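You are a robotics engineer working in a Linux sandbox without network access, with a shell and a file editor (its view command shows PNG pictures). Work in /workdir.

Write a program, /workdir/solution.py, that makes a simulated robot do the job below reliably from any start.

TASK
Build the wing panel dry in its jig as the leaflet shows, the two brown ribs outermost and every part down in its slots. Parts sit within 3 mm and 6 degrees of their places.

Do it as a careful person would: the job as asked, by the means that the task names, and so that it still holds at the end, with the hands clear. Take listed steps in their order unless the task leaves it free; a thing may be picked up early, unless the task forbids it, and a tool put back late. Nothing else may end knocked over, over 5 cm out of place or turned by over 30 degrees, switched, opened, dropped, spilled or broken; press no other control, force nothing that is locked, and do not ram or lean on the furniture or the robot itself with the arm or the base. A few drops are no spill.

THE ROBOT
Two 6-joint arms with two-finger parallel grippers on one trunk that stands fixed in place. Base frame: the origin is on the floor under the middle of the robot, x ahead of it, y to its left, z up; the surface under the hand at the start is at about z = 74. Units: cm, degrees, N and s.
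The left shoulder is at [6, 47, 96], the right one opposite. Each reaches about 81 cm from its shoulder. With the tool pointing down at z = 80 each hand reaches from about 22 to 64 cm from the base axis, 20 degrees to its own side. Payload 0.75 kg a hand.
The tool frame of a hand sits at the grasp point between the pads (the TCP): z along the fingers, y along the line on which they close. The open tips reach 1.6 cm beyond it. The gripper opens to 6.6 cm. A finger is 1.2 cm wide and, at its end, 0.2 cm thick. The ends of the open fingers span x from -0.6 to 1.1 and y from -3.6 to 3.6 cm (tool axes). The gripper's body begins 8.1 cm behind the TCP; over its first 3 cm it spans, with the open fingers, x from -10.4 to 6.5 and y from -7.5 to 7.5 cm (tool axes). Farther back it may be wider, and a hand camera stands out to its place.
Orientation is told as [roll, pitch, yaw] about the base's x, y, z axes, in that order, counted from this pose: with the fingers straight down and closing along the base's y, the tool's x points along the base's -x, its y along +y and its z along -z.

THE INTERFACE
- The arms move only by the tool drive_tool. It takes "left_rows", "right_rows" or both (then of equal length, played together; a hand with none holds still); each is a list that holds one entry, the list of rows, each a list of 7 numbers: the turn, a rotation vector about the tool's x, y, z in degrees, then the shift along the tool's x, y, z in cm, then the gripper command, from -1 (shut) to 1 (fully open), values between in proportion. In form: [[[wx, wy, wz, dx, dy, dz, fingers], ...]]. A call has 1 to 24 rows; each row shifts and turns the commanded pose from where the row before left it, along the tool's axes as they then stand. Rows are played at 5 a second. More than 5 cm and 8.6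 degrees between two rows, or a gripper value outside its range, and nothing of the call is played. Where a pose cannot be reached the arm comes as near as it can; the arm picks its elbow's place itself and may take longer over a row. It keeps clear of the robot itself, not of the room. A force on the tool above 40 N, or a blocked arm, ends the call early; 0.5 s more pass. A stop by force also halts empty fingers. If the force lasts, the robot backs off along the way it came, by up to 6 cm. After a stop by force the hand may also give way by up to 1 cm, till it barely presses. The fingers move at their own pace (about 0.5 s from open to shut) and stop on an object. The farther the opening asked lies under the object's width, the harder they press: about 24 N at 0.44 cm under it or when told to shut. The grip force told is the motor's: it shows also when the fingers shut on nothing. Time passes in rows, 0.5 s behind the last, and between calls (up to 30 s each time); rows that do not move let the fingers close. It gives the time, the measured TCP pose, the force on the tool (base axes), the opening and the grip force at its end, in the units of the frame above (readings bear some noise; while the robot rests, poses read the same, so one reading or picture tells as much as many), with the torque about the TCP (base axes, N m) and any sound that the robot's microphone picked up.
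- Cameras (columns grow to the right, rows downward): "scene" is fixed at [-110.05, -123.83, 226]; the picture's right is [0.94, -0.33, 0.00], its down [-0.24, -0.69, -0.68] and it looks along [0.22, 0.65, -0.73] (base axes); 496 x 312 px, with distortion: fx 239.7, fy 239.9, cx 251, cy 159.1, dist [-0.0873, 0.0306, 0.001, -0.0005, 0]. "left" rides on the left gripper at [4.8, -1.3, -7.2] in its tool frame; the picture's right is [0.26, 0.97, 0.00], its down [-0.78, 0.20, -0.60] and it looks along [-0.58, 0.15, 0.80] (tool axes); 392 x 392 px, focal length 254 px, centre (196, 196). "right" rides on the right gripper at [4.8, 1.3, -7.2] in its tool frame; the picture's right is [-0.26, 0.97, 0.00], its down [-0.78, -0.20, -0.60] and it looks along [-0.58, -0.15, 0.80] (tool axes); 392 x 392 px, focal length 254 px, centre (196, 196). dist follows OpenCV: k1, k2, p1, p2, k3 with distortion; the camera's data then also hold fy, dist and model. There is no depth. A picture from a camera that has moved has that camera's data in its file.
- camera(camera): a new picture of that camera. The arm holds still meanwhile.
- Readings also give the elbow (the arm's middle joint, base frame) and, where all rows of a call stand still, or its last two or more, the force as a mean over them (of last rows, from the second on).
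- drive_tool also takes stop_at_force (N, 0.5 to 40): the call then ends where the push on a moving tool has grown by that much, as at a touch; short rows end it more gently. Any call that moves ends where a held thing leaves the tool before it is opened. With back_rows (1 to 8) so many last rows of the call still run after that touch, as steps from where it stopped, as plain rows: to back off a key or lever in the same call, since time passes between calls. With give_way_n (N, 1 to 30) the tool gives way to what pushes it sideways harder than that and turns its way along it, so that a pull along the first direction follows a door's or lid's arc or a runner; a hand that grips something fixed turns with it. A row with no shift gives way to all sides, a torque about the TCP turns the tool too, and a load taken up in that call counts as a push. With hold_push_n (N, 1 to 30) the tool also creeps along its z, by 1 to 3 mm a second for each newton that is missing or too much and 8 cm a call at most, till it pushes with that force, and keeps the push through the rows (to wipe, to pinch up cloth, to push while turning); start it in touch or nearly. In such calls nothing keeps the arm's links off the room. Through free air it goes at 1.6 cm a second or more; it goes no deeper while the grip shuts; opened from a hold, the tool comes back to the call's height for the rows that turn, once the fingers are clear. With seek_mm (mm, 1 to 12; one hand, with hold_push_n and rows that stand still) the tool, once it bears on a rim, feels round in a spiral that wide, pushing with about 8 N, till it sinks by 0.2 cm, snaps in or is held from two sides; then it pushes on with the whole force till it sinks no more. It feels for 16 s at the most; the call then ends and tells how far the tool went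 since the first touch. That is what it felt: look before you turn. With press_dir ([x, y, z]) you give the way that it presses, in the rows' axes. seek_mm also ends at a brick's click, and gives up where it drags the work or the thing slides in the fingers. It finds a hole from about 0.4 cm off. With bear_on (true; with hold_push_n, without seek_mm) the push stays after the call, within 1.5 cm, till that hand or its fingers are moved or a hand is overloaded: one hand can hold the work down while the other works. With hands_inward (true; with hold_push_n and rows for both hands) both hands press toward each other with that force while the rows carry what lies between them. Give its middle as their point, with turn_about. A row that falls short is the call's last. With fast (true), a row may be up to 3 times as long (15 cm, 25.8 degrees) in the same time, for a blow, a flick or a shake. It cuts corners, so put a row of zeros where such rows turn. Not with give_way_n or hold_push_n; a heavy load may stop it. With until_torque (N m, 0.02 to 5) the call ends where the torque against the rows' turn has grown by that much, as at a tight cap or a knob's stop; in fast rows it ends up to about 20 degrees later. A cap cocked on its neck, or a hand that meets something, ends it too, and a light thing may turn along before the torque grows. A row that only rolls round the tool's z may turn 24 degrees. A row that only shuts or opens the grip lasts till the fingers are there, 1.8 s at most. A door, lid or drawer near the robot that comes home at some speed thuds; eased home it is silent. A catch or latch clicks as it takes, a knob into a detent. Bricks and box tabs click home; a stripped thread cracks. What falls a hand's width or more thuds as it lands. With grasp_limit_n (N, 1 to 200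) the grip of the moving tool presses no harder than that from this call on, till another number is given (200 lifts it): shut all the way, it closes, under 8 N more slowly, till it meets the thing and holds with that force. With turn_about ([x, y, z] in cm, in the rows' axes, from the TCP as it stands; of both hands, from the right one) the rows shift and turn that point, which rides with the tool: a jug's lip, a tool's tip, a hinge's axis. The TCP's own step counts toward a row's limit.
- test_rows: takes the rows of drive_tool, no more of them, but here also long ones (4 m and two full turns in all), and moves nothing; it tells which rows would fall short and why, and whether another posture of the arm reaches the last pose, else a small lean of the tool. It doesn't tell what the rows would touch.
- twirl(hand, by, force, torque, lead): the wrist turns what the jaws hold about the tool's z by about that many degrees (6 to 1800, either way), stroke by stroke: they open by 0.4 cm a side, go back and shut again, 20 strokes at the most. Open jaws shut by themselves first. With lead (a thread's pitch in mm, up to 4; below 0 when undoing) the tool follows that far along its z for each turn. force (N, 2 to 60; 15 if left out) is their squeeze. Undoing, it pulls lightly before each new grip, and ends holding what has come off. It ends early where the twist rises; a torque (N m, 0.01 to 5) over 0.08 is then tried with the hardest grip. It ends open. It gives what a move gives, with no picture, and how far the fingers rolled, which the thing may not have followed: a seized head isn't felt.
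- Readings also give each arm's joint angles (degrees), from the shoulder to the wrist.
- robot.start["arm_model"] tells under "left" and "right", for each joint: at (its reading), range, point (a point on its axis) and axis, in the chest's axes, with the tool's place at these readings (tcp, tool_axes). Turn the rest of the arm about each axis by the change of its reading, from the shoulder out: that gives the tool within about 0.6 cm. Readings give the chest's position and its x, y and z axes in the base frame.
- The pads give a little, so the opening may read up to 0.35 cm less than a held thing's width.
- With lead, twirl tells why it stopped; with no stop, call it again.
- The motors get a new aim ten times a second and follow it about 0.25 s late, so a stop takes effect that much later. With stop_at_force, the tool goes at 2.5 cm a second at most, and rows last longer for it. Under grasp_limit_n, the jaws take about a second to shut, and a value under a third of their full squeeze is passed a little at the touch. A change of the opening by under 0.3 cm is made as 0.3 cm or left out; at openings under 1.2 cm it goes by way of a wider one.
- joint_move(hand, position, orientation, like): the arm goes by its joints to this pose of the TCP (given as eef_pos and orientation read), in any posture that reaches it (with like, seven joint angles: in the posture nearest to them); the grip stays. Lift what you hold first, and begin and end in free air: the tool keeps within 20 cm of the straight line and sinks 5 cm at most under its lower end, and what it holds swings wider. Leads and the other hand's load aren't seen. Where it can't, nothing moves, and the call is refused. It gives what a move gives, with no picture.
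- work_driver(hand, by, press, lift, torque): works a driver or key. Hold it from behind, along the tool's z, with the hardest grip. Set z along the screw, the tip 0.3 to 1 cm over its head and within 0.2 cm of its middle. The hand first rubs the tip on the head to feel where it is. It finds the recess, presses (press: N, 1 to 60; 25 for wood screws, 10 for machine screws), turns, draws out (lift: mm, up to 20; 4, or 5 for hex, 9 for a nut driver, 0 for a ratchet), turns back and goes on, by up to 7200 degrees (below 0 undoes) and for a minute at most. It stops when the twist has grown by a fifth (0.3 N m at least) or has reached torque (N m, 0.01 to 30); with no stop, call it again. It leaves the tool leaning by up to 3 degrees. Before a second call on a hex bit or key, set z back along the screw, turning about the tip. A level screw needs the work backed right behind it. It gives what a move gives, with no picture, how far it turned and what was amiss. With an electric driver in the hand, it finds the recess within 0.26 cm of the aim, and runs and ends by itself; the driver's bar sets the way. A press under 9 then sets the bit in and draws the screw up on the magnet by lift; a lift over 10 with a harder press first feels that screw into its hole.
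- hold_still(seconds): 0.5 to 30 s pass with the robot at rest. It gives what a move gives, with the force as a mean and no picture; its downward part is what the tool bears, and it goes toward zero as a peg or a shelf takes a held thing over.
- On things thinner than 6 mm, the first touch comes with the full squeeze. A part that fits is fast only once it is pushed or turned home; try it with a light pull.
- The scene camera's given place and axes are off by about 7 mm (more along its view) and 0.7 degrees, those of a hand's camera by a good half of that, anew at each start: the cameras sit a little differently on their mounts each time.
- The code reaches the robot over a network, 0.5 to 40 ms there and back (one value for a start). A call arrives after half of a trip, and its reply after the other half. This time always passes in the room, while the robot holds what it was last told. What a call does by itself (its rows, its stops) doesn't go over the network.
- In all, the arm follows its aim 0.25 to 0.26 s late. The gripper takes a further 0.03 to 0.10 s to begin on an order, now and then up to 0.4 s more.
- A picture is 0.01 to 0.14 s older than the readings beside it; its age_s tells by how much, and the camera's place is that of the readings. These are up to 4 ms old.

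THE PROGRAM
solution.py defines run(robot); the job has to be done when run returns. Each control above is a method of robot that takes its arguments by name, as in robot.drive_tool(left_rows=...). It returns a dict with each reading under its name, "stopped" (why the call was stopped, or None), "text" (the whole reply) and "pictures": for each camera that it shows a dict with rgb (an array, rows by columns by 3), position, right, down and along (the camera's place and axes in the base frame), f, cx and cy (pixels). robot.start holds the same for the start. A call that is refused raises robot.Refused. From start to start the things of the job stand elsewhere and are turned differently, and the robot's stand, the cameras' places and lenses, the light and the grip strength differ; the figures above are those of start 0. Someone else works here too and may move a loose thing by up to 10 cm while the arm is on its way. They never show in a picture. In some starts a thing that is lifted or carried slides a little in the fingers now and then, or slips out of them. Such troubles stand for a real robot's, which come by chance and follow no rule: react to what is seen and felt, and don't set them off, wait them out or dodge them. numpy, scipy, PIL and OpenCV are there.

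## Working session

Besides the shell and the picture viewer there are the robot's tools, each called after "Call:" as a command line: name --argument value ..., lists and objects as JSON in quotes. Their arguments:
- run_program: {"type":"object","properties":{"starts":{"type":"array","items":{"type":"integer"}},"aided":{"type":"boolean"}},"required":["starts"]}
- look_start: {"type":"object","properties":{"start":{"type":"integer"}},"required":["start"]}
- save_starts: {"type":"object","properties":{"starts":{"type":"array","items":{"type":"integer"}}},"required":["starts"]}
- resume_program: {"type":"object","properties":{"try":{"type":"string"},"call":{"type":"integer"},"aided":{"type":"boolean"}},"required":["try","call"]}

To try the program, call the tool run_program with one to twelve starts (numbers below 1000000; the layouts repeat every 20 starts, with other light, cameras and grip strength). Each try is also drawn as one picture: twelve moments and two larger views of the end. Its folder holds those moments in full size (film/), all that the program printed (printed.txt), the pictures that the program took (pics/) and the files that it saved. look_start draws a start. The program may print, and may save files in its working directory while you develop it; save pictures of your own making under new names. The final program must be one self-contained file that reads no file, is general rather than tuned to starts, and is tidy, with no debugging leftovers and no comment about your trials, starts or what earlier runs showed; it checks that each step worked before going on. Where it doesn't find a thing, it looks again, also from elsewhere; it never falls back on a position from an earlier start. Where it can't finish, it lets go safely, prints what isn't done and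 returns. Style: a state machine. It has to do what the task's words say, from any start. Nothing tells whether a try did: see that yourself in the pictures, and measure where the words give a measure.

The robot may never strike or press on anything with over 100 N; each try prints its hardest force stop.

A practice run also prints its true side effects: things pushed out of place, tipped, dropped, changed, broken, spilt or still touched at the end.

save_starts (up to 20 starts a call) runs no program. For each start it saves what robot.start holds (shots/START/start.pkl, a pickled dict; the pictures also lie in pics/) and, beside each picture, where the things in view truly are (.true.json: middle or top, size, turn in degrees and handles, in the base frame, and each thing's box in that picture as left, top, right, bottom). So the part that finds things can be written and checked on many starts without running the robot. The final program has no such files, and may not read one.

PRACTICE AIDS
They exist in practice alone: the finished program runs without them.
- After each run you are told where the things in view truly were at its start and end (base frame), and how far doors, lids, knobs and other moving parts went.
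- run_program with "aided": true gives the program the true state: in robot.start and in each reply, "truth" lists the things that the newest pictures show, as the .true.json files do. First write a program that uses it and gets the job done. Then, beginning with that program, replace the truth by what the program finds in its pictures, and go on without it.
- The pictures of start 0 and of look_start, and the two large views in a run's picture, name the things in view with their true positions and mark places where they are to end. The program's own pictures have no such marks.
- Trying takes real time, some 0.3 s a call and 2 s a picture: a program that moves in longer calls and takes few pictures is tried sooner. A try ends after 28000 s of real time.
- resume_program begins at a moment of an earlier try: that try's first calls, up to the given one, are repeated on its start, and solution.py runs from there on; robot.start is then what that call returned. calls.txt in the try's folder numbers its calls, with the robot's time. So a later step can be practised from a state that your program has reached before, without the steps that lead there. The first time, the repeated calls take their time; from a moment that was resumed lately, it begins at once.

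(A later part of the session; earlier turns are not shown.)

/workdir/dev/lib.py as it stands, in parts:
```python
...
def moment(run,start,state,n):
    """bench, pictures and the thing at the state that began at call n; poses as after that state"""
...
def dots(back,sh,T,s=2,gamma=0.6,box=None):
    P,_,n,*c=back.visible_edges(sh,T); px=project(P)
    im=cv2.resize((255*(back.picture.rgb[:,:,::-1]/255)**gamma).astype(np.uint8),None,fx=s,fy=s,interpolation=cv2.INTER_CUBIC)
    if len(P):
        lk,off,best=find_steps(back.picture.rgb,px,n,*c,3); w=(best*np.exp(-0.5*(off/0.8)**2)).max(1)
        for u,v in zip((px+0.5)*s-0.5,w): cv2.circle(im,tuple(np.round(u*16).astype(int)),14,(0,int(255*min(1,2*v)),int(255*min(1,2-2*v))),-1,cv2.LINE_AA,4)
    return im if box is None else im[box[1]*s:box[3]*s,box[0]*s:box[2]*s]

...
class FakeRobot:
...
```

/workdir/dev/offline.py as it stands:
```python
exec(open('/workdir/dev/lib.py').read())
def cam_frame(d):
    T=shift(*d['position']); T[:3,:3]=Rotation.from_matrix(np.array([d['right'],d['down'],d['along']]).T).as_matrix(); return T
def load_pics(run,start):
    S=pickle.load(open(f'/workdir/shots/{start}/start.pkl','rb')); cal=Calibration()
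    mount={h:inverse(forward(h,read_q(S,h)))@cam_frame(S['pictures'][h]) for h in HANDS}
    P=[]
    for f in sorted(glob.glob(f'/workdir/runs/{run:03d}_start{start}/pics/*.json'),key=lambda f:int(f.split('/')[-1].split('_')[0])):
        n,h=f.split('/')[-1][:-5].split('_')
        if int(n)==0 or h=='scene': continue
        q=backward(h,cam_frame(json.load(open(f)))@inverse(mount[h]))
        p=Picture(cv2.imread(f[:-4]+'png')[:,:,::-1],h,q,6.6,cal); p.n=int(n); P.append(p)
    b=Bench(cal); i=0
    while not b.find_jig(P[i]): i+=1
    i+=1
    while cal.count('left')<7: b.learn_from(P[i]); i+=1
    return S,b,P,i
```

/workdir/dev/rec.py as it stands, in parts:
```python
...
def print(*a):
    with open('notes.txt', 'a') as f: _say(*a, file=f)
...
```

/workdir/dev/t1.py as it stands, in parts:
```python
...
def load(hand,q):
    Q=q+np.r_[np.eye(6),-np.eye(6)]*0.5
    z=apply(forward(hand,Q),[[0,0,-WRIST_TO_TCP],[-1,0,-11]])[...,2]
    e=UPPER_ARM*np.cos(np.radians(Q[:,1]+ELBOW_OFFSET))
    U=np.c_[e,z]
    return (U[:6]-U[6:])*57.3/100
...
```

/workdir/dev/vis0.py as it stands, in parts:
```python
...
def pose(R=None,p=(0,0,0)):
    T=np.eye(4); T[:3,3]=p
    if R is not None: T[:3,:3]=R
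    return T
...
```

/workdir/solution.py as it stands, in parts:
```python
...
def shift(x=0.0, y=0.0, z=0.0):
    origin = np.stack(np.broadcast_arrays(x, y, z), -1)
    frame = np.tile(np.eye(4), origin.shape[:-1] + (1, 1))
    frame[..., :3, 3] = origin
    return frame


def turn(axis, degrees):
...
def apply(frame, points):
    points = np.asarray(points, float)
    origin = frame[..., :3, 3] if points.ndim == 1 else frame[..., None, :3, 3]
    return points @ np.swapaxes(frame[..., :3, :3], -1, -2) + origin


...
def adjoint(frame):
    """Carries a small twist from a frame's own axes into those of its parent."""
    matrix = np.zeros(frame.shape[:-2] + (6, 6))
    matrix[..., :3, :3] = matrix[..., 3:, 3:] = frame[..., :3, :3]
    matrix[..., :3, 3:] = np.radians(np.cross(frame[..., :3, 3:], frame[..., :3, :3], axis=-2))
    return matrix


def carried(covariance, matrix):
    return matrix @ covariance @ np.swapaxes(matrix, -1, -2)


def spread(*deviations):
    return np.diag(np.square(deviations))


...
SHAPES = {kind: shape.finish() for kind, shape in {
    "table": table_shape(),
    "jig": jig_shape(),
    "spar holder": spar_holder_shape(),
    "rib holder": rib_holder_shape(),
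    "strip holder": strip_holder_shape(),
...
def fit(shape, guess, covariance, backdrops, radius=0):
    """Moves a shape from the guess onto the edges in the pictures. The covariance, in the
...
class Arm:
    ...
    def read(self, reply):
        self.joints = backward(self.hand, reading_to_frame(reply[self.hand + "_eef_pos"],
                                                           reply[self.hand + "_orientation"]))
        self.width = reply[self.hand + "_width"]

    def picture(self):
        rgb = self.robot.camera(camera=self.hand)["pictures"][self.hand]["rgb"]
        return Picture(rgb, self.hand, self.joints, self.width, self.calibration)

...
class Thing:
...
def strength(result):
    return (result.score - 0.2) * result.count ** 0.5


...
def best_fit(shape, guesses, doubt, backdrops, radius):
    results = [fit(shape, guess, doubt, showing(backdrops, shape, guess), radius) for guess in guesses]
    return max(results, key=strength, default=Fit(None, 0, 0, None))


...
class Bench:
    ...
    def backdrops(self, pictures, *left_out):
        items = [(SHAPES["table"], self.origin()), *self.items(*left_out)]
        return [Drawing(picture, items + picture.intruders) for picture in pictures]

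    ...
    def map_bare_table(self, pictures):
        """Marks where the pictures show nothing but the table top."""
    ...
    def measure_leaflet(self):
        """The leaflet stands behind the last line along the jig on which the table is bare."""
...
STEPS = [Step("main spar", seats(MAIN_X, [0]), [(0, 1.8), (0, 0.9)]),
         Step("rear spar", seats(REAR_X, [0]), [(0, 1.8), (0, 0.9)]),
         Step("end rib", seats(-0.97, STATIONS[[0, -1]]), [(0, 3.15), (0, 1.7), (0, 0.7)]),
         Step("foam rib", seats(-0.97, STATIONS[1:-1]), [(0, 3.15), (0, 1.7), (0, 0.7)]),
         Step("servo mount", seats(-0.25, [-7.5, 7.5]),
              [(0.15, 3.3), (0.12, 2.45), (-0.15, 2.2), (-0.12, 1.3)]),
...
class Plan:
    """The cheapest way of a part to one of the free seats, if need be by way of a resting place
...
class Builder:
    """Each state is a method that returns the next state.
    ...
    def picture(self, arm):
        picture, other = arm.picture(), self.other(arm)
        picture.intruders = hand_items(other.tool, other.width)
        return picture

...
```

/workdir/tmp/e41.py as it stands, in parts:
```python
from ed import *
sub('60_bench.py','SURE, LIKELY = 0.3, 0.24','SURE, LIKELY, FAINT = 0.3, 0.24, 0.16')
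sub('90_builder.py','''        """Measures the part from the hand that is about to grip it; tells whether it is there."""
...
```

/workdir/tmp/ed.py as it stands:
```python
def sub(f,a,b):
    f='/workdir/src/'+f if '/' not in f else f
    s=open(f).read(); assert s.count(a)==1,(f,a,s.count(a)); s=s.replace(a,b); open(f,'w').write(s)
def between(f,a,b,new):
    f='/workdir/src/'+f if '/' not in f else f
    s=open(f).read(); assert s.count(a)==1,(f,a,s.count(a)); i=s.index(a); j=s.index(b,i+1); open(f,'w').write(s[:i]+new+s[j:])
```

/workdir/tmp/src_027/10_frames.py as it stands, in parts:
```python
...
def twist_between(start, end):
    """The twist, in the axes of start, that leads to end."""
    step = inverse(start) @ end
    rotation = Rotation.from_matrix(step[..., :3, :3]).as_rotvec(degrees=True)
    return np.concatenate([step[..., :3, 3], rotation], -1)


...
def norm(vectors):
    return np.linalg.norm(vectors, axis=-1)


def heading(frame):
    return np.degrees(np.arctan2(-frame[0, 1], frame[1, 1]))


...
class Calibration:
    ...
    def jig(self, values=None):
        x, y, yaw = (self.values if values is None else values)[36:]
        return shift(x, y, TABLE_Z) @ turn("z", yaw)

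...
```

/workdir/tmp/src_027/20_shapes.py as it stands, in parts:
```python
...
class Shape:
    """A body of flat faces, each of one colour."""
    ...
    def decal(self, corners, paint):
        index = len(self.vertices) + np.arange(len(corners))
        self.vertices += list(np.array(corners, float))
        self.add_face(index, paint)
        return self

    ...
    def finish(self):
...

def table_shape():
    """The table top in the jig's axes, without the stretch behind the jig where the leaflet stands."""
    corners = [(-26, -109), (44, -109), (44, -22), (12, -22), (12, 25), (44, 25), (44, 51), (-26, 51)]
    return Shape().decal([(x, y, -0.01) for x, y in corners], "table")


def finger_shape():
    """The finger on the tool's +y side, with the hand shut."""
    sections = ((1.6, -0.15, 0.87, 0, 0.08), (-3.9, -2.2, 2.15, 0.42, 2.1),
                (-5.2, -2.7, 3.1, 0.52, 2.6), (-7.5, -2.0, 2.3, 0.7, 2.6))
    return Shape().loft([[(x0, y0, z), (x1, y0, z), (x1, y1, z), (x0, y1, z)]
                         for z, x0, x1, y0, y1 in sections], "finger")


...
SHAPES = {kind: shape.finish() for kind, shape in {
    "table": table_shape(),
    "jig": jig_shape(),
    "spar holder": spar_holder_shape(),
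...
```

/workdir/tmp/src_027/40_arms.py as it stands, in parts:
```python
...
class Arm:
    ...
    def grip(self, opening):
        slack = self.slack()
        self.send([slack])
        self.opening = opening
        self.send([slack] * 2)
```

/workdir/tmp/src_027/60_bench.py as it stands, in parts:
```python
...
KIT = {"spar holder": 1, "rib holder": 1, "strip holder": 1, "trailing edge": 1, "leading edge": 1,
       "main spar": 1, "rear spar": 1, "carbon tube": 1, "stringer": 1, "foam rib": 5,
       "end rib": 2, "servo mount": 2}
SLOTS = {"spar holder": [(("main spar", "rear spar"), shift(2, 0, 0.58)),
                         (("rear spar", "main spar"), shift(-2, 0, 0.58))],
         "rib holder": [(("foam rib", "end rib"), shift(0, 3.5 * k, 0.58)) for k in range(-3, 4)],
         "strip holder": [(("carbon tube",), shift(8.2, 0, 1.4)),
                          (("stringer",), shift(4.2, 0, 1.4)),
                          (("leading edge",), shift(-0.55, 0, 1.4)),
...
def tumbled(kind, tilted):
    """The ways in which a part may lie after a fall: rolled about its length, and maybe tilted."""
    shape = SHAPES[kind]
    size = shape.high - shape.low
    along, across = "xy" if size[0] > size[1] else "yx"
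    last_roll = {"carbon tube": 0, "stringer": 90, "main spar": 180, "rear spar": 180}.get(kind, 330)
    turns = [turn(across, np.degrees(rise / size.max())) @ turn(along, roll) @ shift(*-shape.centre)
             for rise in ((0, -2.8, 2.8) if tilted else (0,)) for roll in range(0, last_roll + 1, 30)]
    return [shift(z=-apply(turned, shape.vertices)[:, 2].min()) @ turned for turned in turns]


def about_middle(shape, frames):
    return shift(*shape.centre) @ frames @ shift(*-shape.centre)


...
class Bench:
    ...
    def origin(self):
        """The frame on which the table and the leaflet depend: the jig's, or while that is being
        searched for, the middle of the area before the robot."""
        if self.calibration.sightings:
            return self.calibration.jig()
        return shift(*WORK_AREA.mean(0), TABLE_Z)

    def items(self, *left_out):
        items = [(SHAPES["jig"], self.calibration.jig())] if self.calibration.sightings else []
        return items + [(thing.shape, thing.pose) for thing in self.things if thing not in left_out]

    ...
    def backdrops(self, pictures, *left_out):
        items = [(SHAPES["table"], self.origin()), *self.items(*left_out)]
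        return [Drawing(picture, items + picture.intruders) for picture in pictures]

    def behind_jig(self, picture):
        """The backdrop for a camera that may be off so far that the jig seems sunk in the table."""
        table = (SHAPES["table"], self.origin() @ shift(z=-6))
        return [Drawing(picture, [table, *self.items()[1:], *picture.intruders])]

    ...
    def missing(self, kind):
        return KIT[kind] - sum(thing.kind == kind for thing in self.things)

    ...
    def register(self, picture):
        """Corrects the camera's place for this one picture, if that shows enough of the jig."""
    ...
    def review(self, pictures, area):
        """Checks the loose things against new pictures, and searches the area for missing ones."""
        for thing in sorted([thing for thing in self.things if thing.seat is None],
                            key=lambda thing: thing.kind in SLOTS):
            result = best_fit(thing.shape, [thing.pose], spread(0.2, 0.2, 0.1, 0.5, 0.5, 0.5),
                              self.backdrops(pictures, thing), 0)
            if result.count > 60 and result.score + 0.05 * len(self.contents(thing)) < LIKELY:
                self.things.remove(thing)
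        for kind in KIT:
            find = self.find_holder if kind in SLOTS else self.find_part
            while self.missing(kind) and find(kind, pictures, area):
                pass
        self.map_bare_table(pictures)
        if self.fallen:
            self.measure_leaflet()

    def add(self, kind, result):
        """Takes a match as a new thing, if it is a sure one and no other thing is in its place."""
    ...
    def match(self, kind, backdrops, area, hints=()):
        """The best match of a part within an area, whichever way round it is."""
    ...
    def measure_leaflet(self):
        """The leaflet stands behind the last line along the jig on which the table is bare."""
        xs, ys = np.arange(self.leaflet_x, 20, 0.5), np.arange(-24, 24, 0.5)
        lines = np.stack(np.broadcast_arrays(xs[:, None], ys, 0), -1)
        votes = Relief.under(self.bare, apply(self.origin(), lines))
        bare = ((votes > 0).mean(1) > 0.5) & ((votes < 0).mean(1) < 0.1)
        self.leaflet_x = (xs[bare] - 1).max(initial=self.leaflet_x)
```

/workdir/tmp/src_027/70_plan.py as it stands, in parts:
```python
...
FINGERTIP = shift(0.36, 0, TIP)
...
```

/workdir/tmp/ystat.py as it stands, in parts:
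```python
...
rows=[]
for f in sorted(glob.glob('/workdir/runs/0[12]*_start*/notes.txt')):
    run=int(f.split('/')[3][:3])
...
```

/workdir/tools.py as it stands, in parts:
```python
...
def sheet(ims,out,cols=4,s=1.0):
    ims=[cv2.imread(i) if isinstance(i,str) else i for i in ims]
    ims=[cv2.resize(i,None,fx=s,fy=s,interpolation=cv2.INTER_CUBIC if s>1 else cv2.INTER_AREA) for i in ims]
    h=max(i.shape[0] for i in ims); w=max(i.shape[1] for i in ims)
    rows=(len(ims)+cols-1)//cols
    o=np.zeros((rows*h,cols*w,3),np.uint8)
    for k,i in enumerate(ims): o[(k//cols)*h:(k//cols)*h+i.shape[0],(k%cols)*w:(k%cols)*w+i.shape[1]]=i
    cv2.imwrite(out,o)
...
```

```bash
cd /workdir && cmp solution.py tmp/final_027.py && cat > tmp/t10.py <<'E'
exec(open('/workdir/dev/offline.py').read())
S,b,P=pickle.load(open('/workdir/tmp/c149.pkl','rb'))
print([(t.kind,t.middle) for t in b.things if t.seat is None])
sh=SHAPES['leading edge']; c=np.array([58.6+0.75,-16.2,78.4])
Q=[p for p in P if 697<=p.n<=715]; bk=b.backdrops(Q)
out=[]
for head in (56,236):
  for tilt in (-12,-6,6,12):
    for roll in range(0,360,45):
        g=shift(*c)@turn('z',head)@turn('x',tilt)@turn('y',roll)@shift(*-sh.centre)
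        r=best_fit(sh,[g],carried(spread(.5,.5,.5,2.6,12,2.6),adjoint(shift(*sh.centre))),bk,14)
        if r.count: out.append((strength(r),r))
out.sort(key=lambda x:-x[0])
for s,r in out[:5]: print(round(s,2),round(r.score,2),r.count,apply(r.pose,sh.centre),r.pose[:3,1],r.pose[2,:3])
T=out[0][1].pose; pickle.dump(T,open('/workdir/tmp/le149.pkl','wb'))
for k in b.backdrops(P):
    r=fit(sh,T,spread(.1,.1,.1,.3,1,.3),[k])
    if r.count: print(k.picture.n,round(r.score,2),r.count,end=' | ')
sheet([cv2.resize(dots(k,sh,T,2),(420,420),interpolation=cv2.INTER_AREA) for k in bk[:6]],'/workdir/tmp/a.png',3)
B=Builder(FakeRobot(S))
for a in B.arms.values(): a.calibration=b.calibration
t=Thing('leading edge',T); b.things.append(t); b.map_bare_table(Q)
for _ in range(2):
    pl=Plan(t,STEPS[-2].seats,list(B.arms.values()),b,0); print('\nleaflet',b.leaflet_x,'cost',pl.cost); b.measure_leaflet()
E
python3 tmp/t10.py
```

```text
[('rib holder', array([62.88, 33.4 , 74.61])), ('trailing edge', array([ 45.19, -43.45,  75.96])), ('strip holder', array([ 47.57, -37.09,  74.86]))]
1.66 0.28 393 [ 59.22 -16.55  78.69] [ 0.81 -0.56 -0.18] [-0.98 -0.18 -0.1 ]
1.17 0.26 384 [ 59.14 -16.67  78.57] [-0.8   0.58  0.12] [-0.13  0.12  0.98]
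1.15 0.26 363 [ 59.44 -16.34  78.7 ] [ 0.77 -0.64  0.05] [0.82 0.05 0.57]
0.97 0.25 372 [ 59.32 -16.53  78.65] [ 0.77 -0.64  0.07] [ 0.13  0.07 -0.99]
0.95 0.25 390 [ 59.53 -16.14  78.46] [ 0.8  -0.58 -0.14] [ 0.74 -0.14  0.66]
697 0.23 124 | 699 0.27 104 | 701 0.18 94 | 704 0.29 134 | 706 0.37 135 | 708 0.26 116 | 713 0.17 11 | 715 0.23 33 | 720 0.31 107 | 722 0.37 42 | 724 0.13 94 | 726 0.11 81 | 728 0.22 174 | 744 0.21 59 | 746 0.26 71 | 748 0.29 150 | 751 0.26 40 | 753 0.19 73 | 767 0.12 32 | 769 0.34 87 | 772 0.33 43 | 774 0.22 110 | 776 0.09 31 | 792 0.04 57 | 794 0.29 53 | 796 0.22 84 | 
leaflet 11.0 cost 16.670362354261602

leaflet 18.5 cost 16.670362354261602
```

View /workdir/tmp/a.png

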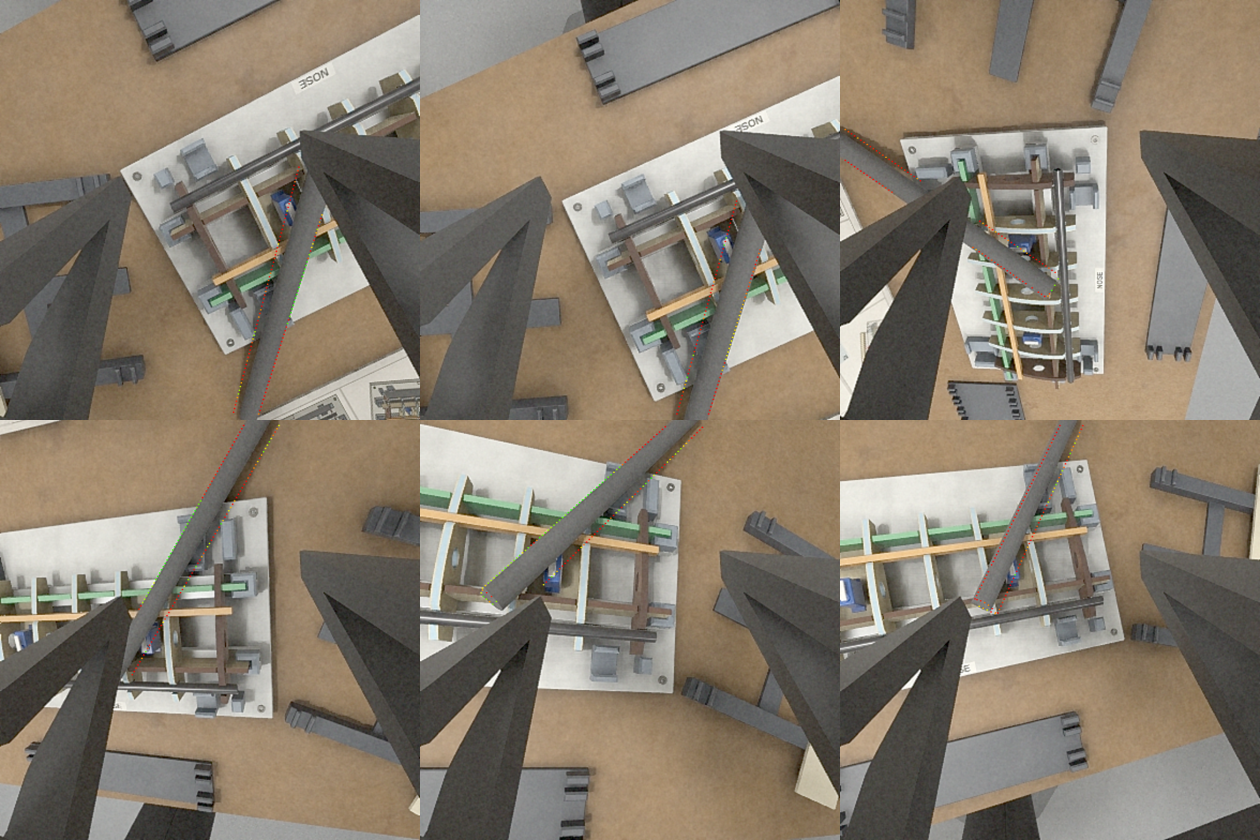

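```bash
cd /workdir && cat > tmp/t11.py <<'E'
exec(open('/workdir/dev/offline.py').read())
S,b,P=pickle.load(open('/workdir/tmp/c149.pkl','rb'))
print(heading(b.calibration.jig()))
sh=SHAPES['leading edge']; c=apply(b.calibration.jig(),[58.6-51.22,-16.2+3.47,4.4])
Q=[p for p in P if p.n in (697,701,704,706,720,728,748)]
for p in Q: b.register(p); print(p.n,twist_between(np.eye(4),p.correction))
bk=b.backdrops(Q); out=[]
for head in (56,236):
  for tilt in (-10,-5,0,5,10):
    for roll in range(0,360,30):
        g=shift(*c)@turn('z',head+heading(b.calibration.jig()))@turn('x',tilt)@turn('y',roll)@shift(*-sh.centre)
        r=fit(sh,g,carried(spread(.3,.3,.3,2,8,1),adjoint(shift(*sh.centre))),bk,0)
        if r.count: out.append((strength(r),r))
out.sort(key=lambda x:-x[0])
for s,r in out[:6]: print(round(s,2),round(r.score,2),r.count,apply(r.pose,sh.centre),r.pose[:3,1],r.pose[2,:3])
T=out[0][1].pose; pickle.dump(T,open('/workdir/tmp/le149.pkl','wb'))
sheet([cv2.resize(dots(k,sh,T,2),(420,420),interpolation=cv2.INTER_AREA) for k in bk[:6]],'/workdir/tmp/a.png',3)
E
python3 tmp/t11.py
```

```text
0.07106923547865628
697 [ 0.02  0.05  0.02 -0.06  0.05  0.06]
701 [-0.01 -0.03 -0.01 -0.08 -0.04 -0.03]
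704 [ 0.02  0.02 -0.02  0.08 -0.11 -0.09]
706 [-0.03  0.01  0.04 -0.02 -0.07  0.01]
720 [ 0.03  0.03  0.02 -0.02 -0.04  0.02]
728 [ 0.    0.01  0.02  0.03  0.01 -0.08]
748 [-0.05  0.02 -0.01  0.02  0.06 -0.  ]
4.2 0.33 1041 [ 59.38 -16.14  78.34] [-0.81  0.55  0.21] [0.34 0.21 0.92]
4.14 0.33 1042 [ 59.38 -16.13  78.33] [-0.81  0.55  0.21] [0.33 0.21 0.92]
3.7 0.31 1100 [ 59.38 -16.17  78.41] [-0.81  0.55  0.2 ] [0.34 0.2  0.92]
1.79 0.26 1052 [ 59.37 -16.16  78.36] [ 0.81 -0.55 -0.19] [ 0.32 -0.19 -0.93]
1.56 0.25 1009 [ 59.6  -15.84  78.39] [ 0.81 -0.55 -0.2 ] [ 0.59 -0.2   0.78]
1.3 0.24 1128 [ 59.25 -16.34  78.38] [-0.81  0.55  0.2 ] [ 0.91  0.2  -0.38]
```

View /workdir/tmp/a.png

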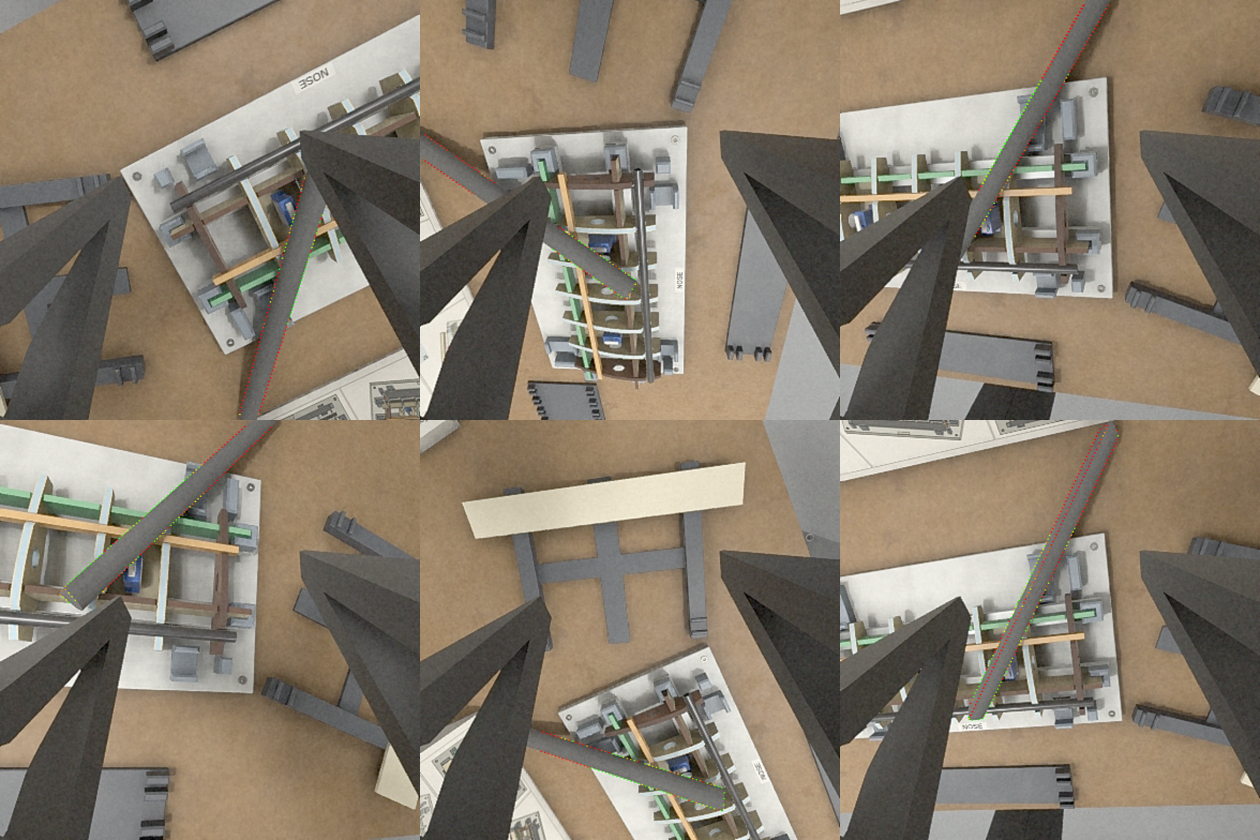

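```bash
cd /workdir/tmp && cat > e42.py <<'E'
from ed import *
between('20_shapes.py','def table_shape():','def finger_shape','''def table_shape(leaflet_x):
    """The table top in the jig's axes, without the stretch behind the jig where the leaflet stands."""
    corners = [(-26, -109), (44, -109), (44, -22), (leaflet_x + 1, -22), (leaflet_x + 1, 25), (44, 25),
               (44, 51), (-26, 51)]
    return Shape().decal([(x, y, -0.01) for x, y in corners], "table").finish()


''')
sub('20_shapes.py','    "table": table_shape(),\n','')
sub('60_bench.py','items = [(SHAPES["table"], self.origin()), *self.items(*left_out)]','items = [(table_shape(self.leaflet_x), self.origin()), *self.items(*left_out)]')
sub('60_bench.py','table = (SHAPES["table"], self.origin() @ shift(z=-6))','table = (table_shape(self.leaflet_x), self.origin() @ shift(z=-6))')
sub('60_bench.py','''        self.map_bare_table(pictures)
        if self.fallen:
            self.measure_leaflet()
''','''        self.map_bare_table(pictures)
''')
sub('60_bench.py','''searches the area for missing ones."""
''','''searches the area for missing ones."""
        if self.fallen:
            self.measure_leaflet()
''')
sub('60_bench.py','np.arange(self.leaflet_x, 20, 0.5)','np.arange(self.leaflet_x, 24, 0.5)')
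sub('60_bench.py','''             for rise in ((0, -2.8, 2.8) if tilted else (0,)) for roll in range(0, last_roll + 1, 30)]''','''             for rise in rises for roll in range(0, last_roll + 1, 30)]''')
sub('60_bench.py','''    turns = [turn(across''','''    rises = (0, -2.8, 2.8, -5.6, 5.6) if tilted else (0,)
    turns = [turn(across''')
E
python3 e42.py; cd ..; grep -n '"table"\]' src/*.py; cat > tmp/t9.py <<'E'
exec(open('/workdir/dev/offline.py').read())
if not glob.glob('/workdir/tmp/d149.pkl'):
    S,b,P,i=load_pics(29,149)
    J=b.calibration.jig(); print([(p.n,p.hand) for p in P[i:i+13]])
    b.review(P[i:i+10],b.area()); print([(t.kind,t.middle) for t in b.things if t.kind in SLOTS], {k:b.missing(k) for k in KIT if b.missing(k)})
    b.things=[t for t in b.things if t.kind in SLOTS or t.kind=='trailing edge']
    for st in STEPS[:-2]:
        for s in st.seats: t=Thing(st.kind,J@s); t.seat=s; b.things.append(t)
    pickle.dump((S,b,[p for p in P if 690<p.n<800]),open('/workdir/tmp/d149.pkl','wb'))
S,b,P=pickle.load(open('/workdir/tmp/d149.pkl','rb')); T=pickle.load(open('/workdir/tmp/le149.pkl','rb'))
b.fallen.add('leading edge'); b.measure_leaflet(); print(b.leaflet_x); sh=SHAPES['leading edge']
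for lo,hi,area in ((697,701,np.clip(np.array([55,-16])+[[-13],[13]],*b.area())),(704,715,np.clip(np.array([55,-16])+[[-21],[21]],*b.area())),(720,739,b.area()),(744,763,b.area())):
    Q=[p for p in P if lo<=p.n<=hi]; bk=b.backdrops(Q); t0=time.time()
    r=b.match('leading edge',bk,area); tr=best_fit(sh,[T],spread(.1,.1,.1,.3,1,.3),bk,0)
    print(lo,'true',round(tr.score,2),tr.count,'found',round(r.score,2),r.count,r.count and twist_between(T,r.pose),round(time.time()-t0))
B=Builder(FakeRobot(S))
for a in B.arms.values(): a.calibration=b.calibration
t=Thing('leading edge',T); b.things.append(t)
pl=Plan(t,STEPS[-2].seats,list(B.arms.values()),b,0); print('cost',pl.cost,pl.grip.arm.hand,(pl.grip.frame@FINGERTIP)[:3,3])
E
python3 tmp/t9.py
```

```text
src/60_bench.py:308:            vote = 0.5 - misfit(true_tones(backdrop)[0] - tone(np.float32(COLOURS["table"])))
[(57, 'right'), (60, 'right'), (62, 'right'), (65, 'right'), (67, 'right'), (71, 'left'), (73, 'left'), (76, 'left'), (78, 'left'), (84, 'right'), (86, 'right'), (90, 'right'), (101, 'right')]
[('spar holder', array([31.01, -1.87, 74.83])), ('rib holder', array([62.88, 33.4 , 74.61])), ('strip holder', array([ 47.57, -37.09,  74.86]))] {}
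20.0
697 true 0.55 311 found 0.53 419 [ -0.45   0.06   0.29  80.16   0.83 160.46] 86
704 true 0.53 480 found 0.45 420 [   0.03   -0.22    1.03   -0.32 -176.16   -0.53] 113
720 true 0.47 496 found 0.39 521 [   0.3    -0.07    1.65 -178.1     0.58   21.14] 31
744 true 0.53 310 found 0.56 417 [ 0.01  0.   -0.    0.31 -0.56 -0.13] 31
cost 2.714143403027423 right [0.   2.5  0.53]
```

```bash
cd /workdir && grep -l "match_fallen" runs/*/notes.txt | tr '\n' ' ' | sed 's#runs/##g; s#/notes.txt##g'; echo; grep -H "examined" $(grep -l "match_fallen" runs/*/notes.txt) | awk '{ if ($0 !~ /(0\.99|1\.  |1\. |1\.)\] heading/) print }' | sed 's#runs/##g; s#/notes.txt:  ##g' | cut -c1-130 | head -20; cat dev/drop.py; cat > dev/t_roll.py <<'E'
exec(open('/workdir/dev/lib.py').read())
import functools
rd=functools.lru_cache(1)(rd)
def scan(sh,T,bk,rad):
    doubt=carried(spread(.3,.3,.3,1,8,1),adjoint(shift(*sh.centre)))
    G=T@about_middle(sh,(turn('z',[[0],[180]])@turn('y',np.arange(0,360,30))).reshape(-1,4,4))
    return [fit(sh,g,doubt,bk,rad) for g in G]
for start in map(int,sys.argv[1:]):
    run=20 if start<112 else 21
    S=pickle.load(open(f'/workdir/runs/{run:03d}_start{start}/snaps.pkl','rb'))
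    for j,s in enumerate(S):
        if s['state']!='examine' or s['things'][s['index']][0] not in('leading edge','trailing edge'): continue
        b,P,th,s=moment(run,start,'examine',s['n']); bk=b.backdrops(P,th)
        R=scan(th.shape,th.pose@about_middle(th.shape,turn('y',12)),bk,0)
        ang=np.array([norm(twist_between(th.pose,r.pose)[3:]) for r in R]); good=ang<20
        sc=np.array([r.score for r in R]); st=np.array([strength(r) for r in R])
        print(start,th.kind[:5],f'score {sc[good].max():.2f} vs {sc[~good].max():.2f} ({ang[~good][sc[~good].argmax()]:.0f})  strength {st[good].max():.1f} vs {st[~good].max():.1f}')
E
dev/par dev/t_roll.py $(seq 112 123) | sort -k2,2 -k1,1
```

```text
016_start28 017_start32 018_start59 019_start60 019_start61 019_start62 019_start63 019_start64 019_start65 019_start66 019_start67 019_start69 019_start71 020_start102 020_start109 026_start126 
016_start28 examined rear spar [55.06 -4.74 75.42] up [-0.99 -0.   -0.13] heading -178
016_start28 examined rear spar [55.01 -4.75 75.39] up [ 1.    0.   -0.02] heading 2
016_start28 examined trailing edge [65.89 -8.06 77.5 ] up [ 0.39 -0.    0.92] heading 0
018_start59 examined stringer [ 53.03 -35.86  75.75] up [-0.18  0.    0.98] heading -95
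019_start60 examined end rib [41.34  8.69 75.58] up [ 0.01 -0.91  0.42] heading 61
019_start60 examined servo mount [51.78 -2.51 80.59] up [ 0.16 -0.12  0.98] heading 17
019_start60 examined stringer [ 45.92 -30.45  75.77] up [-0.24 -0.    0.97] heading -85
019_start60 examined stringer [46.31 -3.12 77.37] up [0.3  0.18 0.94] heading -25
019_start65 examined end rib [36.08 -0.35 74.77] up [0.05 0.99 0.09] heading -81
019_start66 examined end rib [ 42.62 -24.68  77.33] up [ 0.36  0.92 -0.16] heading 89
019_start67 examined foam rib [53.72 27.85 75.49] up [-0.09  1.    0.03] heading -79
019_start67 examined stringer [ 46.8  -32.83  75.72] up [-0.24  0.    0.97] heading 89
020_start102 examined foam rib [32.89  1.94 74.9 ] up [ 0.    1.   -0.09] heading -91
020_start102 examined foam rib [32.88  1.86 74.85] up [-0.01  1.    0.05] heading 79
020_start102 examined foam rib [32.87  1.88 75.07] up [0.03 1.   0.04] heading 124
020_start109 examined trailing edge [60.43 -3.5  77.27] up [ 0.2  -0.    0.98] heading 2
026_start126 examined trailing edge [ 59.48 -18.01  77.12] up [ 0.2  -0.    0.98] heading 1


def inject_drops(b, rec, chances, seed=None, most=5):
    rng = np.random.default_rng(seed if seed is not None else int(1e3 * np.abs(rec.start['left_eef_pos']).sum() + 7e2 * np.abs(rec.start['right_eef_pos']).sum()))
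    real = rec.r; S = dict(pending=None, done=0)
    plain_pick = Builder.pick
    def pick(s):
        r = plain_pick(s)
        if s.thing.kind not in s.bench.fallen and S['done'] < most and rng.uniform() < chances.get(s.thing.kind, 0): S['pending'] = rng.uniform(0, 0.9); S['done'] += 1
        return r
    pick.__name__ = 'pick'; Builder.pick = pick
    class Proxy:
        def __getattr__(s, name): return getattr(real, name)
        def drive_tool(s, **k):
            h = next(iter(k))[:-5]
            if S['pending'] is None or not b.holds(b.arms[h]): return real.drive_tool(**k)
            rows = k[h + '_rows'][0]; j = int(S['pending'] * len(rows)); S['pending'] = None
            rows = [list(r) for r in rows[:j + 3]]; wide = float(np.clip(2 * (b.grip.width + 1.2) / 6.6 - 1, -1, 1))
            for r in rows[j:]: r[6] = wide
            real.drive_tool(**{h + '_rows': [rows]})
            r = real.drive_tool(**{h + '_rows': [[[0] * 6 + [wide]] * 3 + [[0] * 6 + [-1]] * 3]})
            r = dict(real.joint_move(hand=h, position=list(r[h + '_eef_pos']), orientation=list(r[h + '_orientation']), like=list(r[h + '_joint angles'])))
            r['stopped'] = f'TEST DROP {b.thing.kind} at {np.round(r[h + "_eef_pos"], 1)}'
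            return r
    rec.r = Proxy()
112 leadi score 0.72 vs 0.70 (180)  strength 10.4 vs 12.1
113 leadi score 0.65 vs 0.56 (180)  strength 9.9 vs 7.9
114 leadi score 0.64 vs 0.55 (180)  strength 7.6 vs 6.3
115 leadi score 0.68 vs 0.42 (180)  strength 10.3 vs 5.2
116 leadi score 0.67 vs 0.66 (180)  strength 10.1 vs 8.2
117 leadi score 0.74 vs 0.60 (180)  strength 11.8 vs 9.7
118 leadi score 0.66 vs 0.42 (180)  strength 11.2 vs 5.3
119 leadi score 0.57 vs 0.41 (180)  strength 8.4 vs 4.8
120 leadi score 0.58 vs 0.53 (180)  strength 7.7 vs 6.4
121 leadi score 0.69 vs 0.52 (91)  strength 10.9 vs 6.1
122 leadi score 0.60 vs 0.54 (180)  strength 7.9 vs 7.8
123 leadi score 0.62 vs 0.43 (180)  strength 10.0 vs 5.5
112 trail score 0.77 vs 0.74 (180)  strength 13.4 vs 12.5
113 trail score 0.91 vs 0.77 (177)  strength 14.8 vs 13.1
114 trail score 0.92 vs 0.77 (180)  strength 16.7 vs 11.0
115 trail score 0.90 vs 0.80 (168)  strength 14.8 vs 15.3
116 trail score 0.75 vs 0.73 (166)  strength 13.2 vs 13.7
117 trail score 0.87 vs 0.69 (180)  strength 15.9 vs 11.3
118 trail score 0.88 vs 0.81 (180)  strength 15.6 vs 15.1
119 trail score 0.82 vs 0.90 (180)  strength 14.8 vs 17.0
120 trail score 0.86 vs 0.86 (180)  strength 15.4 vs 16.3
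121 trail score 0.85 vs 0.68 (180)  strength 16.8 vs 12.2
122 trail score 0.70 vs 0.64 (33)  strength 12.3 vs 10.7
123 trail score 0.64 vs 0.68 (180)  strength 10.8 vs 11.8
```

```bash
cd /workdir; ls; wc -l src/*.py solution.py; cmp solution.py tmp/final_027.py && echo same; diff -r src tmp/src_027; cat mk
```

```text
__pycache__
dev
explib.py
explib2.py
kin.py
mk
pics
plan1.py
plan2.py
plan3.py
runs
shots
solution.py
src
start0
tmp
tools.py
   228 src/10_frames.py
   266 src/20_shapes.py
   439 src/30_vision.py
   167 src/40_arms.py
   154 src/50_room.py
   318 src/60_bench.py
   290 src/70_plan.py
   604 src/90_builder.py
  2465 solution.py
  4931 total
same
diff -r src/20_shapes.py tmp/src_027/20_shapes.py
208c208
< def table_shape(leaflet_x):
---
> def table_shape():
210,212c210,211
<     corners = [(-26, -109), (44, -109), (44, -22), (leaflet_x + 1, -22), (leaflet_x + 1, 25), (44, 25),
<                (44, 51), (-26, 51)]
<     return Shape().decal([(x, y, -0.01) for x, y in corners], "table").finish()
---
>     corners = [(-26, -109), (44, -109), (44, -22), (12, -22), (12, 25), (44, 25), (44, 51), (-26, 51)]
>     return Shape().decal([(x, y, -0.01) for x, y in corners], "table")
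234a234
>     "table": table_shape(),
diff -r src/60_bench.py tmp/src_027/60_bench.py
77d76
<     rises = (0, -2.8, 2.8, -5.6, 5.6) if tilted else (0,)
79c78
<              for rise in rises for roll in range(0, last_roll + 1, 30)]
---
>              for rise in ((0, -2.8, 2.8) if tilted else (0,)) for roll in range(0, last_roll + 1, 30)]
122c121
<         items = [(table_shape(self.leaflet_x), self.origin()), *self.items(*left_out)]
---
>         items = [(SHAPES["table"], self.origin()), *self.items(*left_out)]
127c126
<         table = (table_shape(self.leaflet_x), self.origin() @ shift(z=-6))
---
>         table = (SHAPES["table"], self.origin() @ shift(z=-6))
197,198d195
<         if self.fallen:
<             self.measure_leaflet()
209a207,208
>         if self.fallen:
>             self.measure_leaflet()
314c313
<         xs, ys = np.arange(self.leaflet_x, 24, 0.5), np.arange(-24, 24, 0.5)
---
>         xs, ys = np.arange(self.leaflet_x, 20, 0.5), np.arange(-24, 24, 0.5)
#!/bin/sh
# ./mk dev|final
cd /workdir
if [ "$1" = final ]; then cat src/*.py > solution.py; else cat src/*.py dev/rec.py dev/watch.py $2 > solution.py; fi
python3 -m py_compile solution.py && wc -l solution.py
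```

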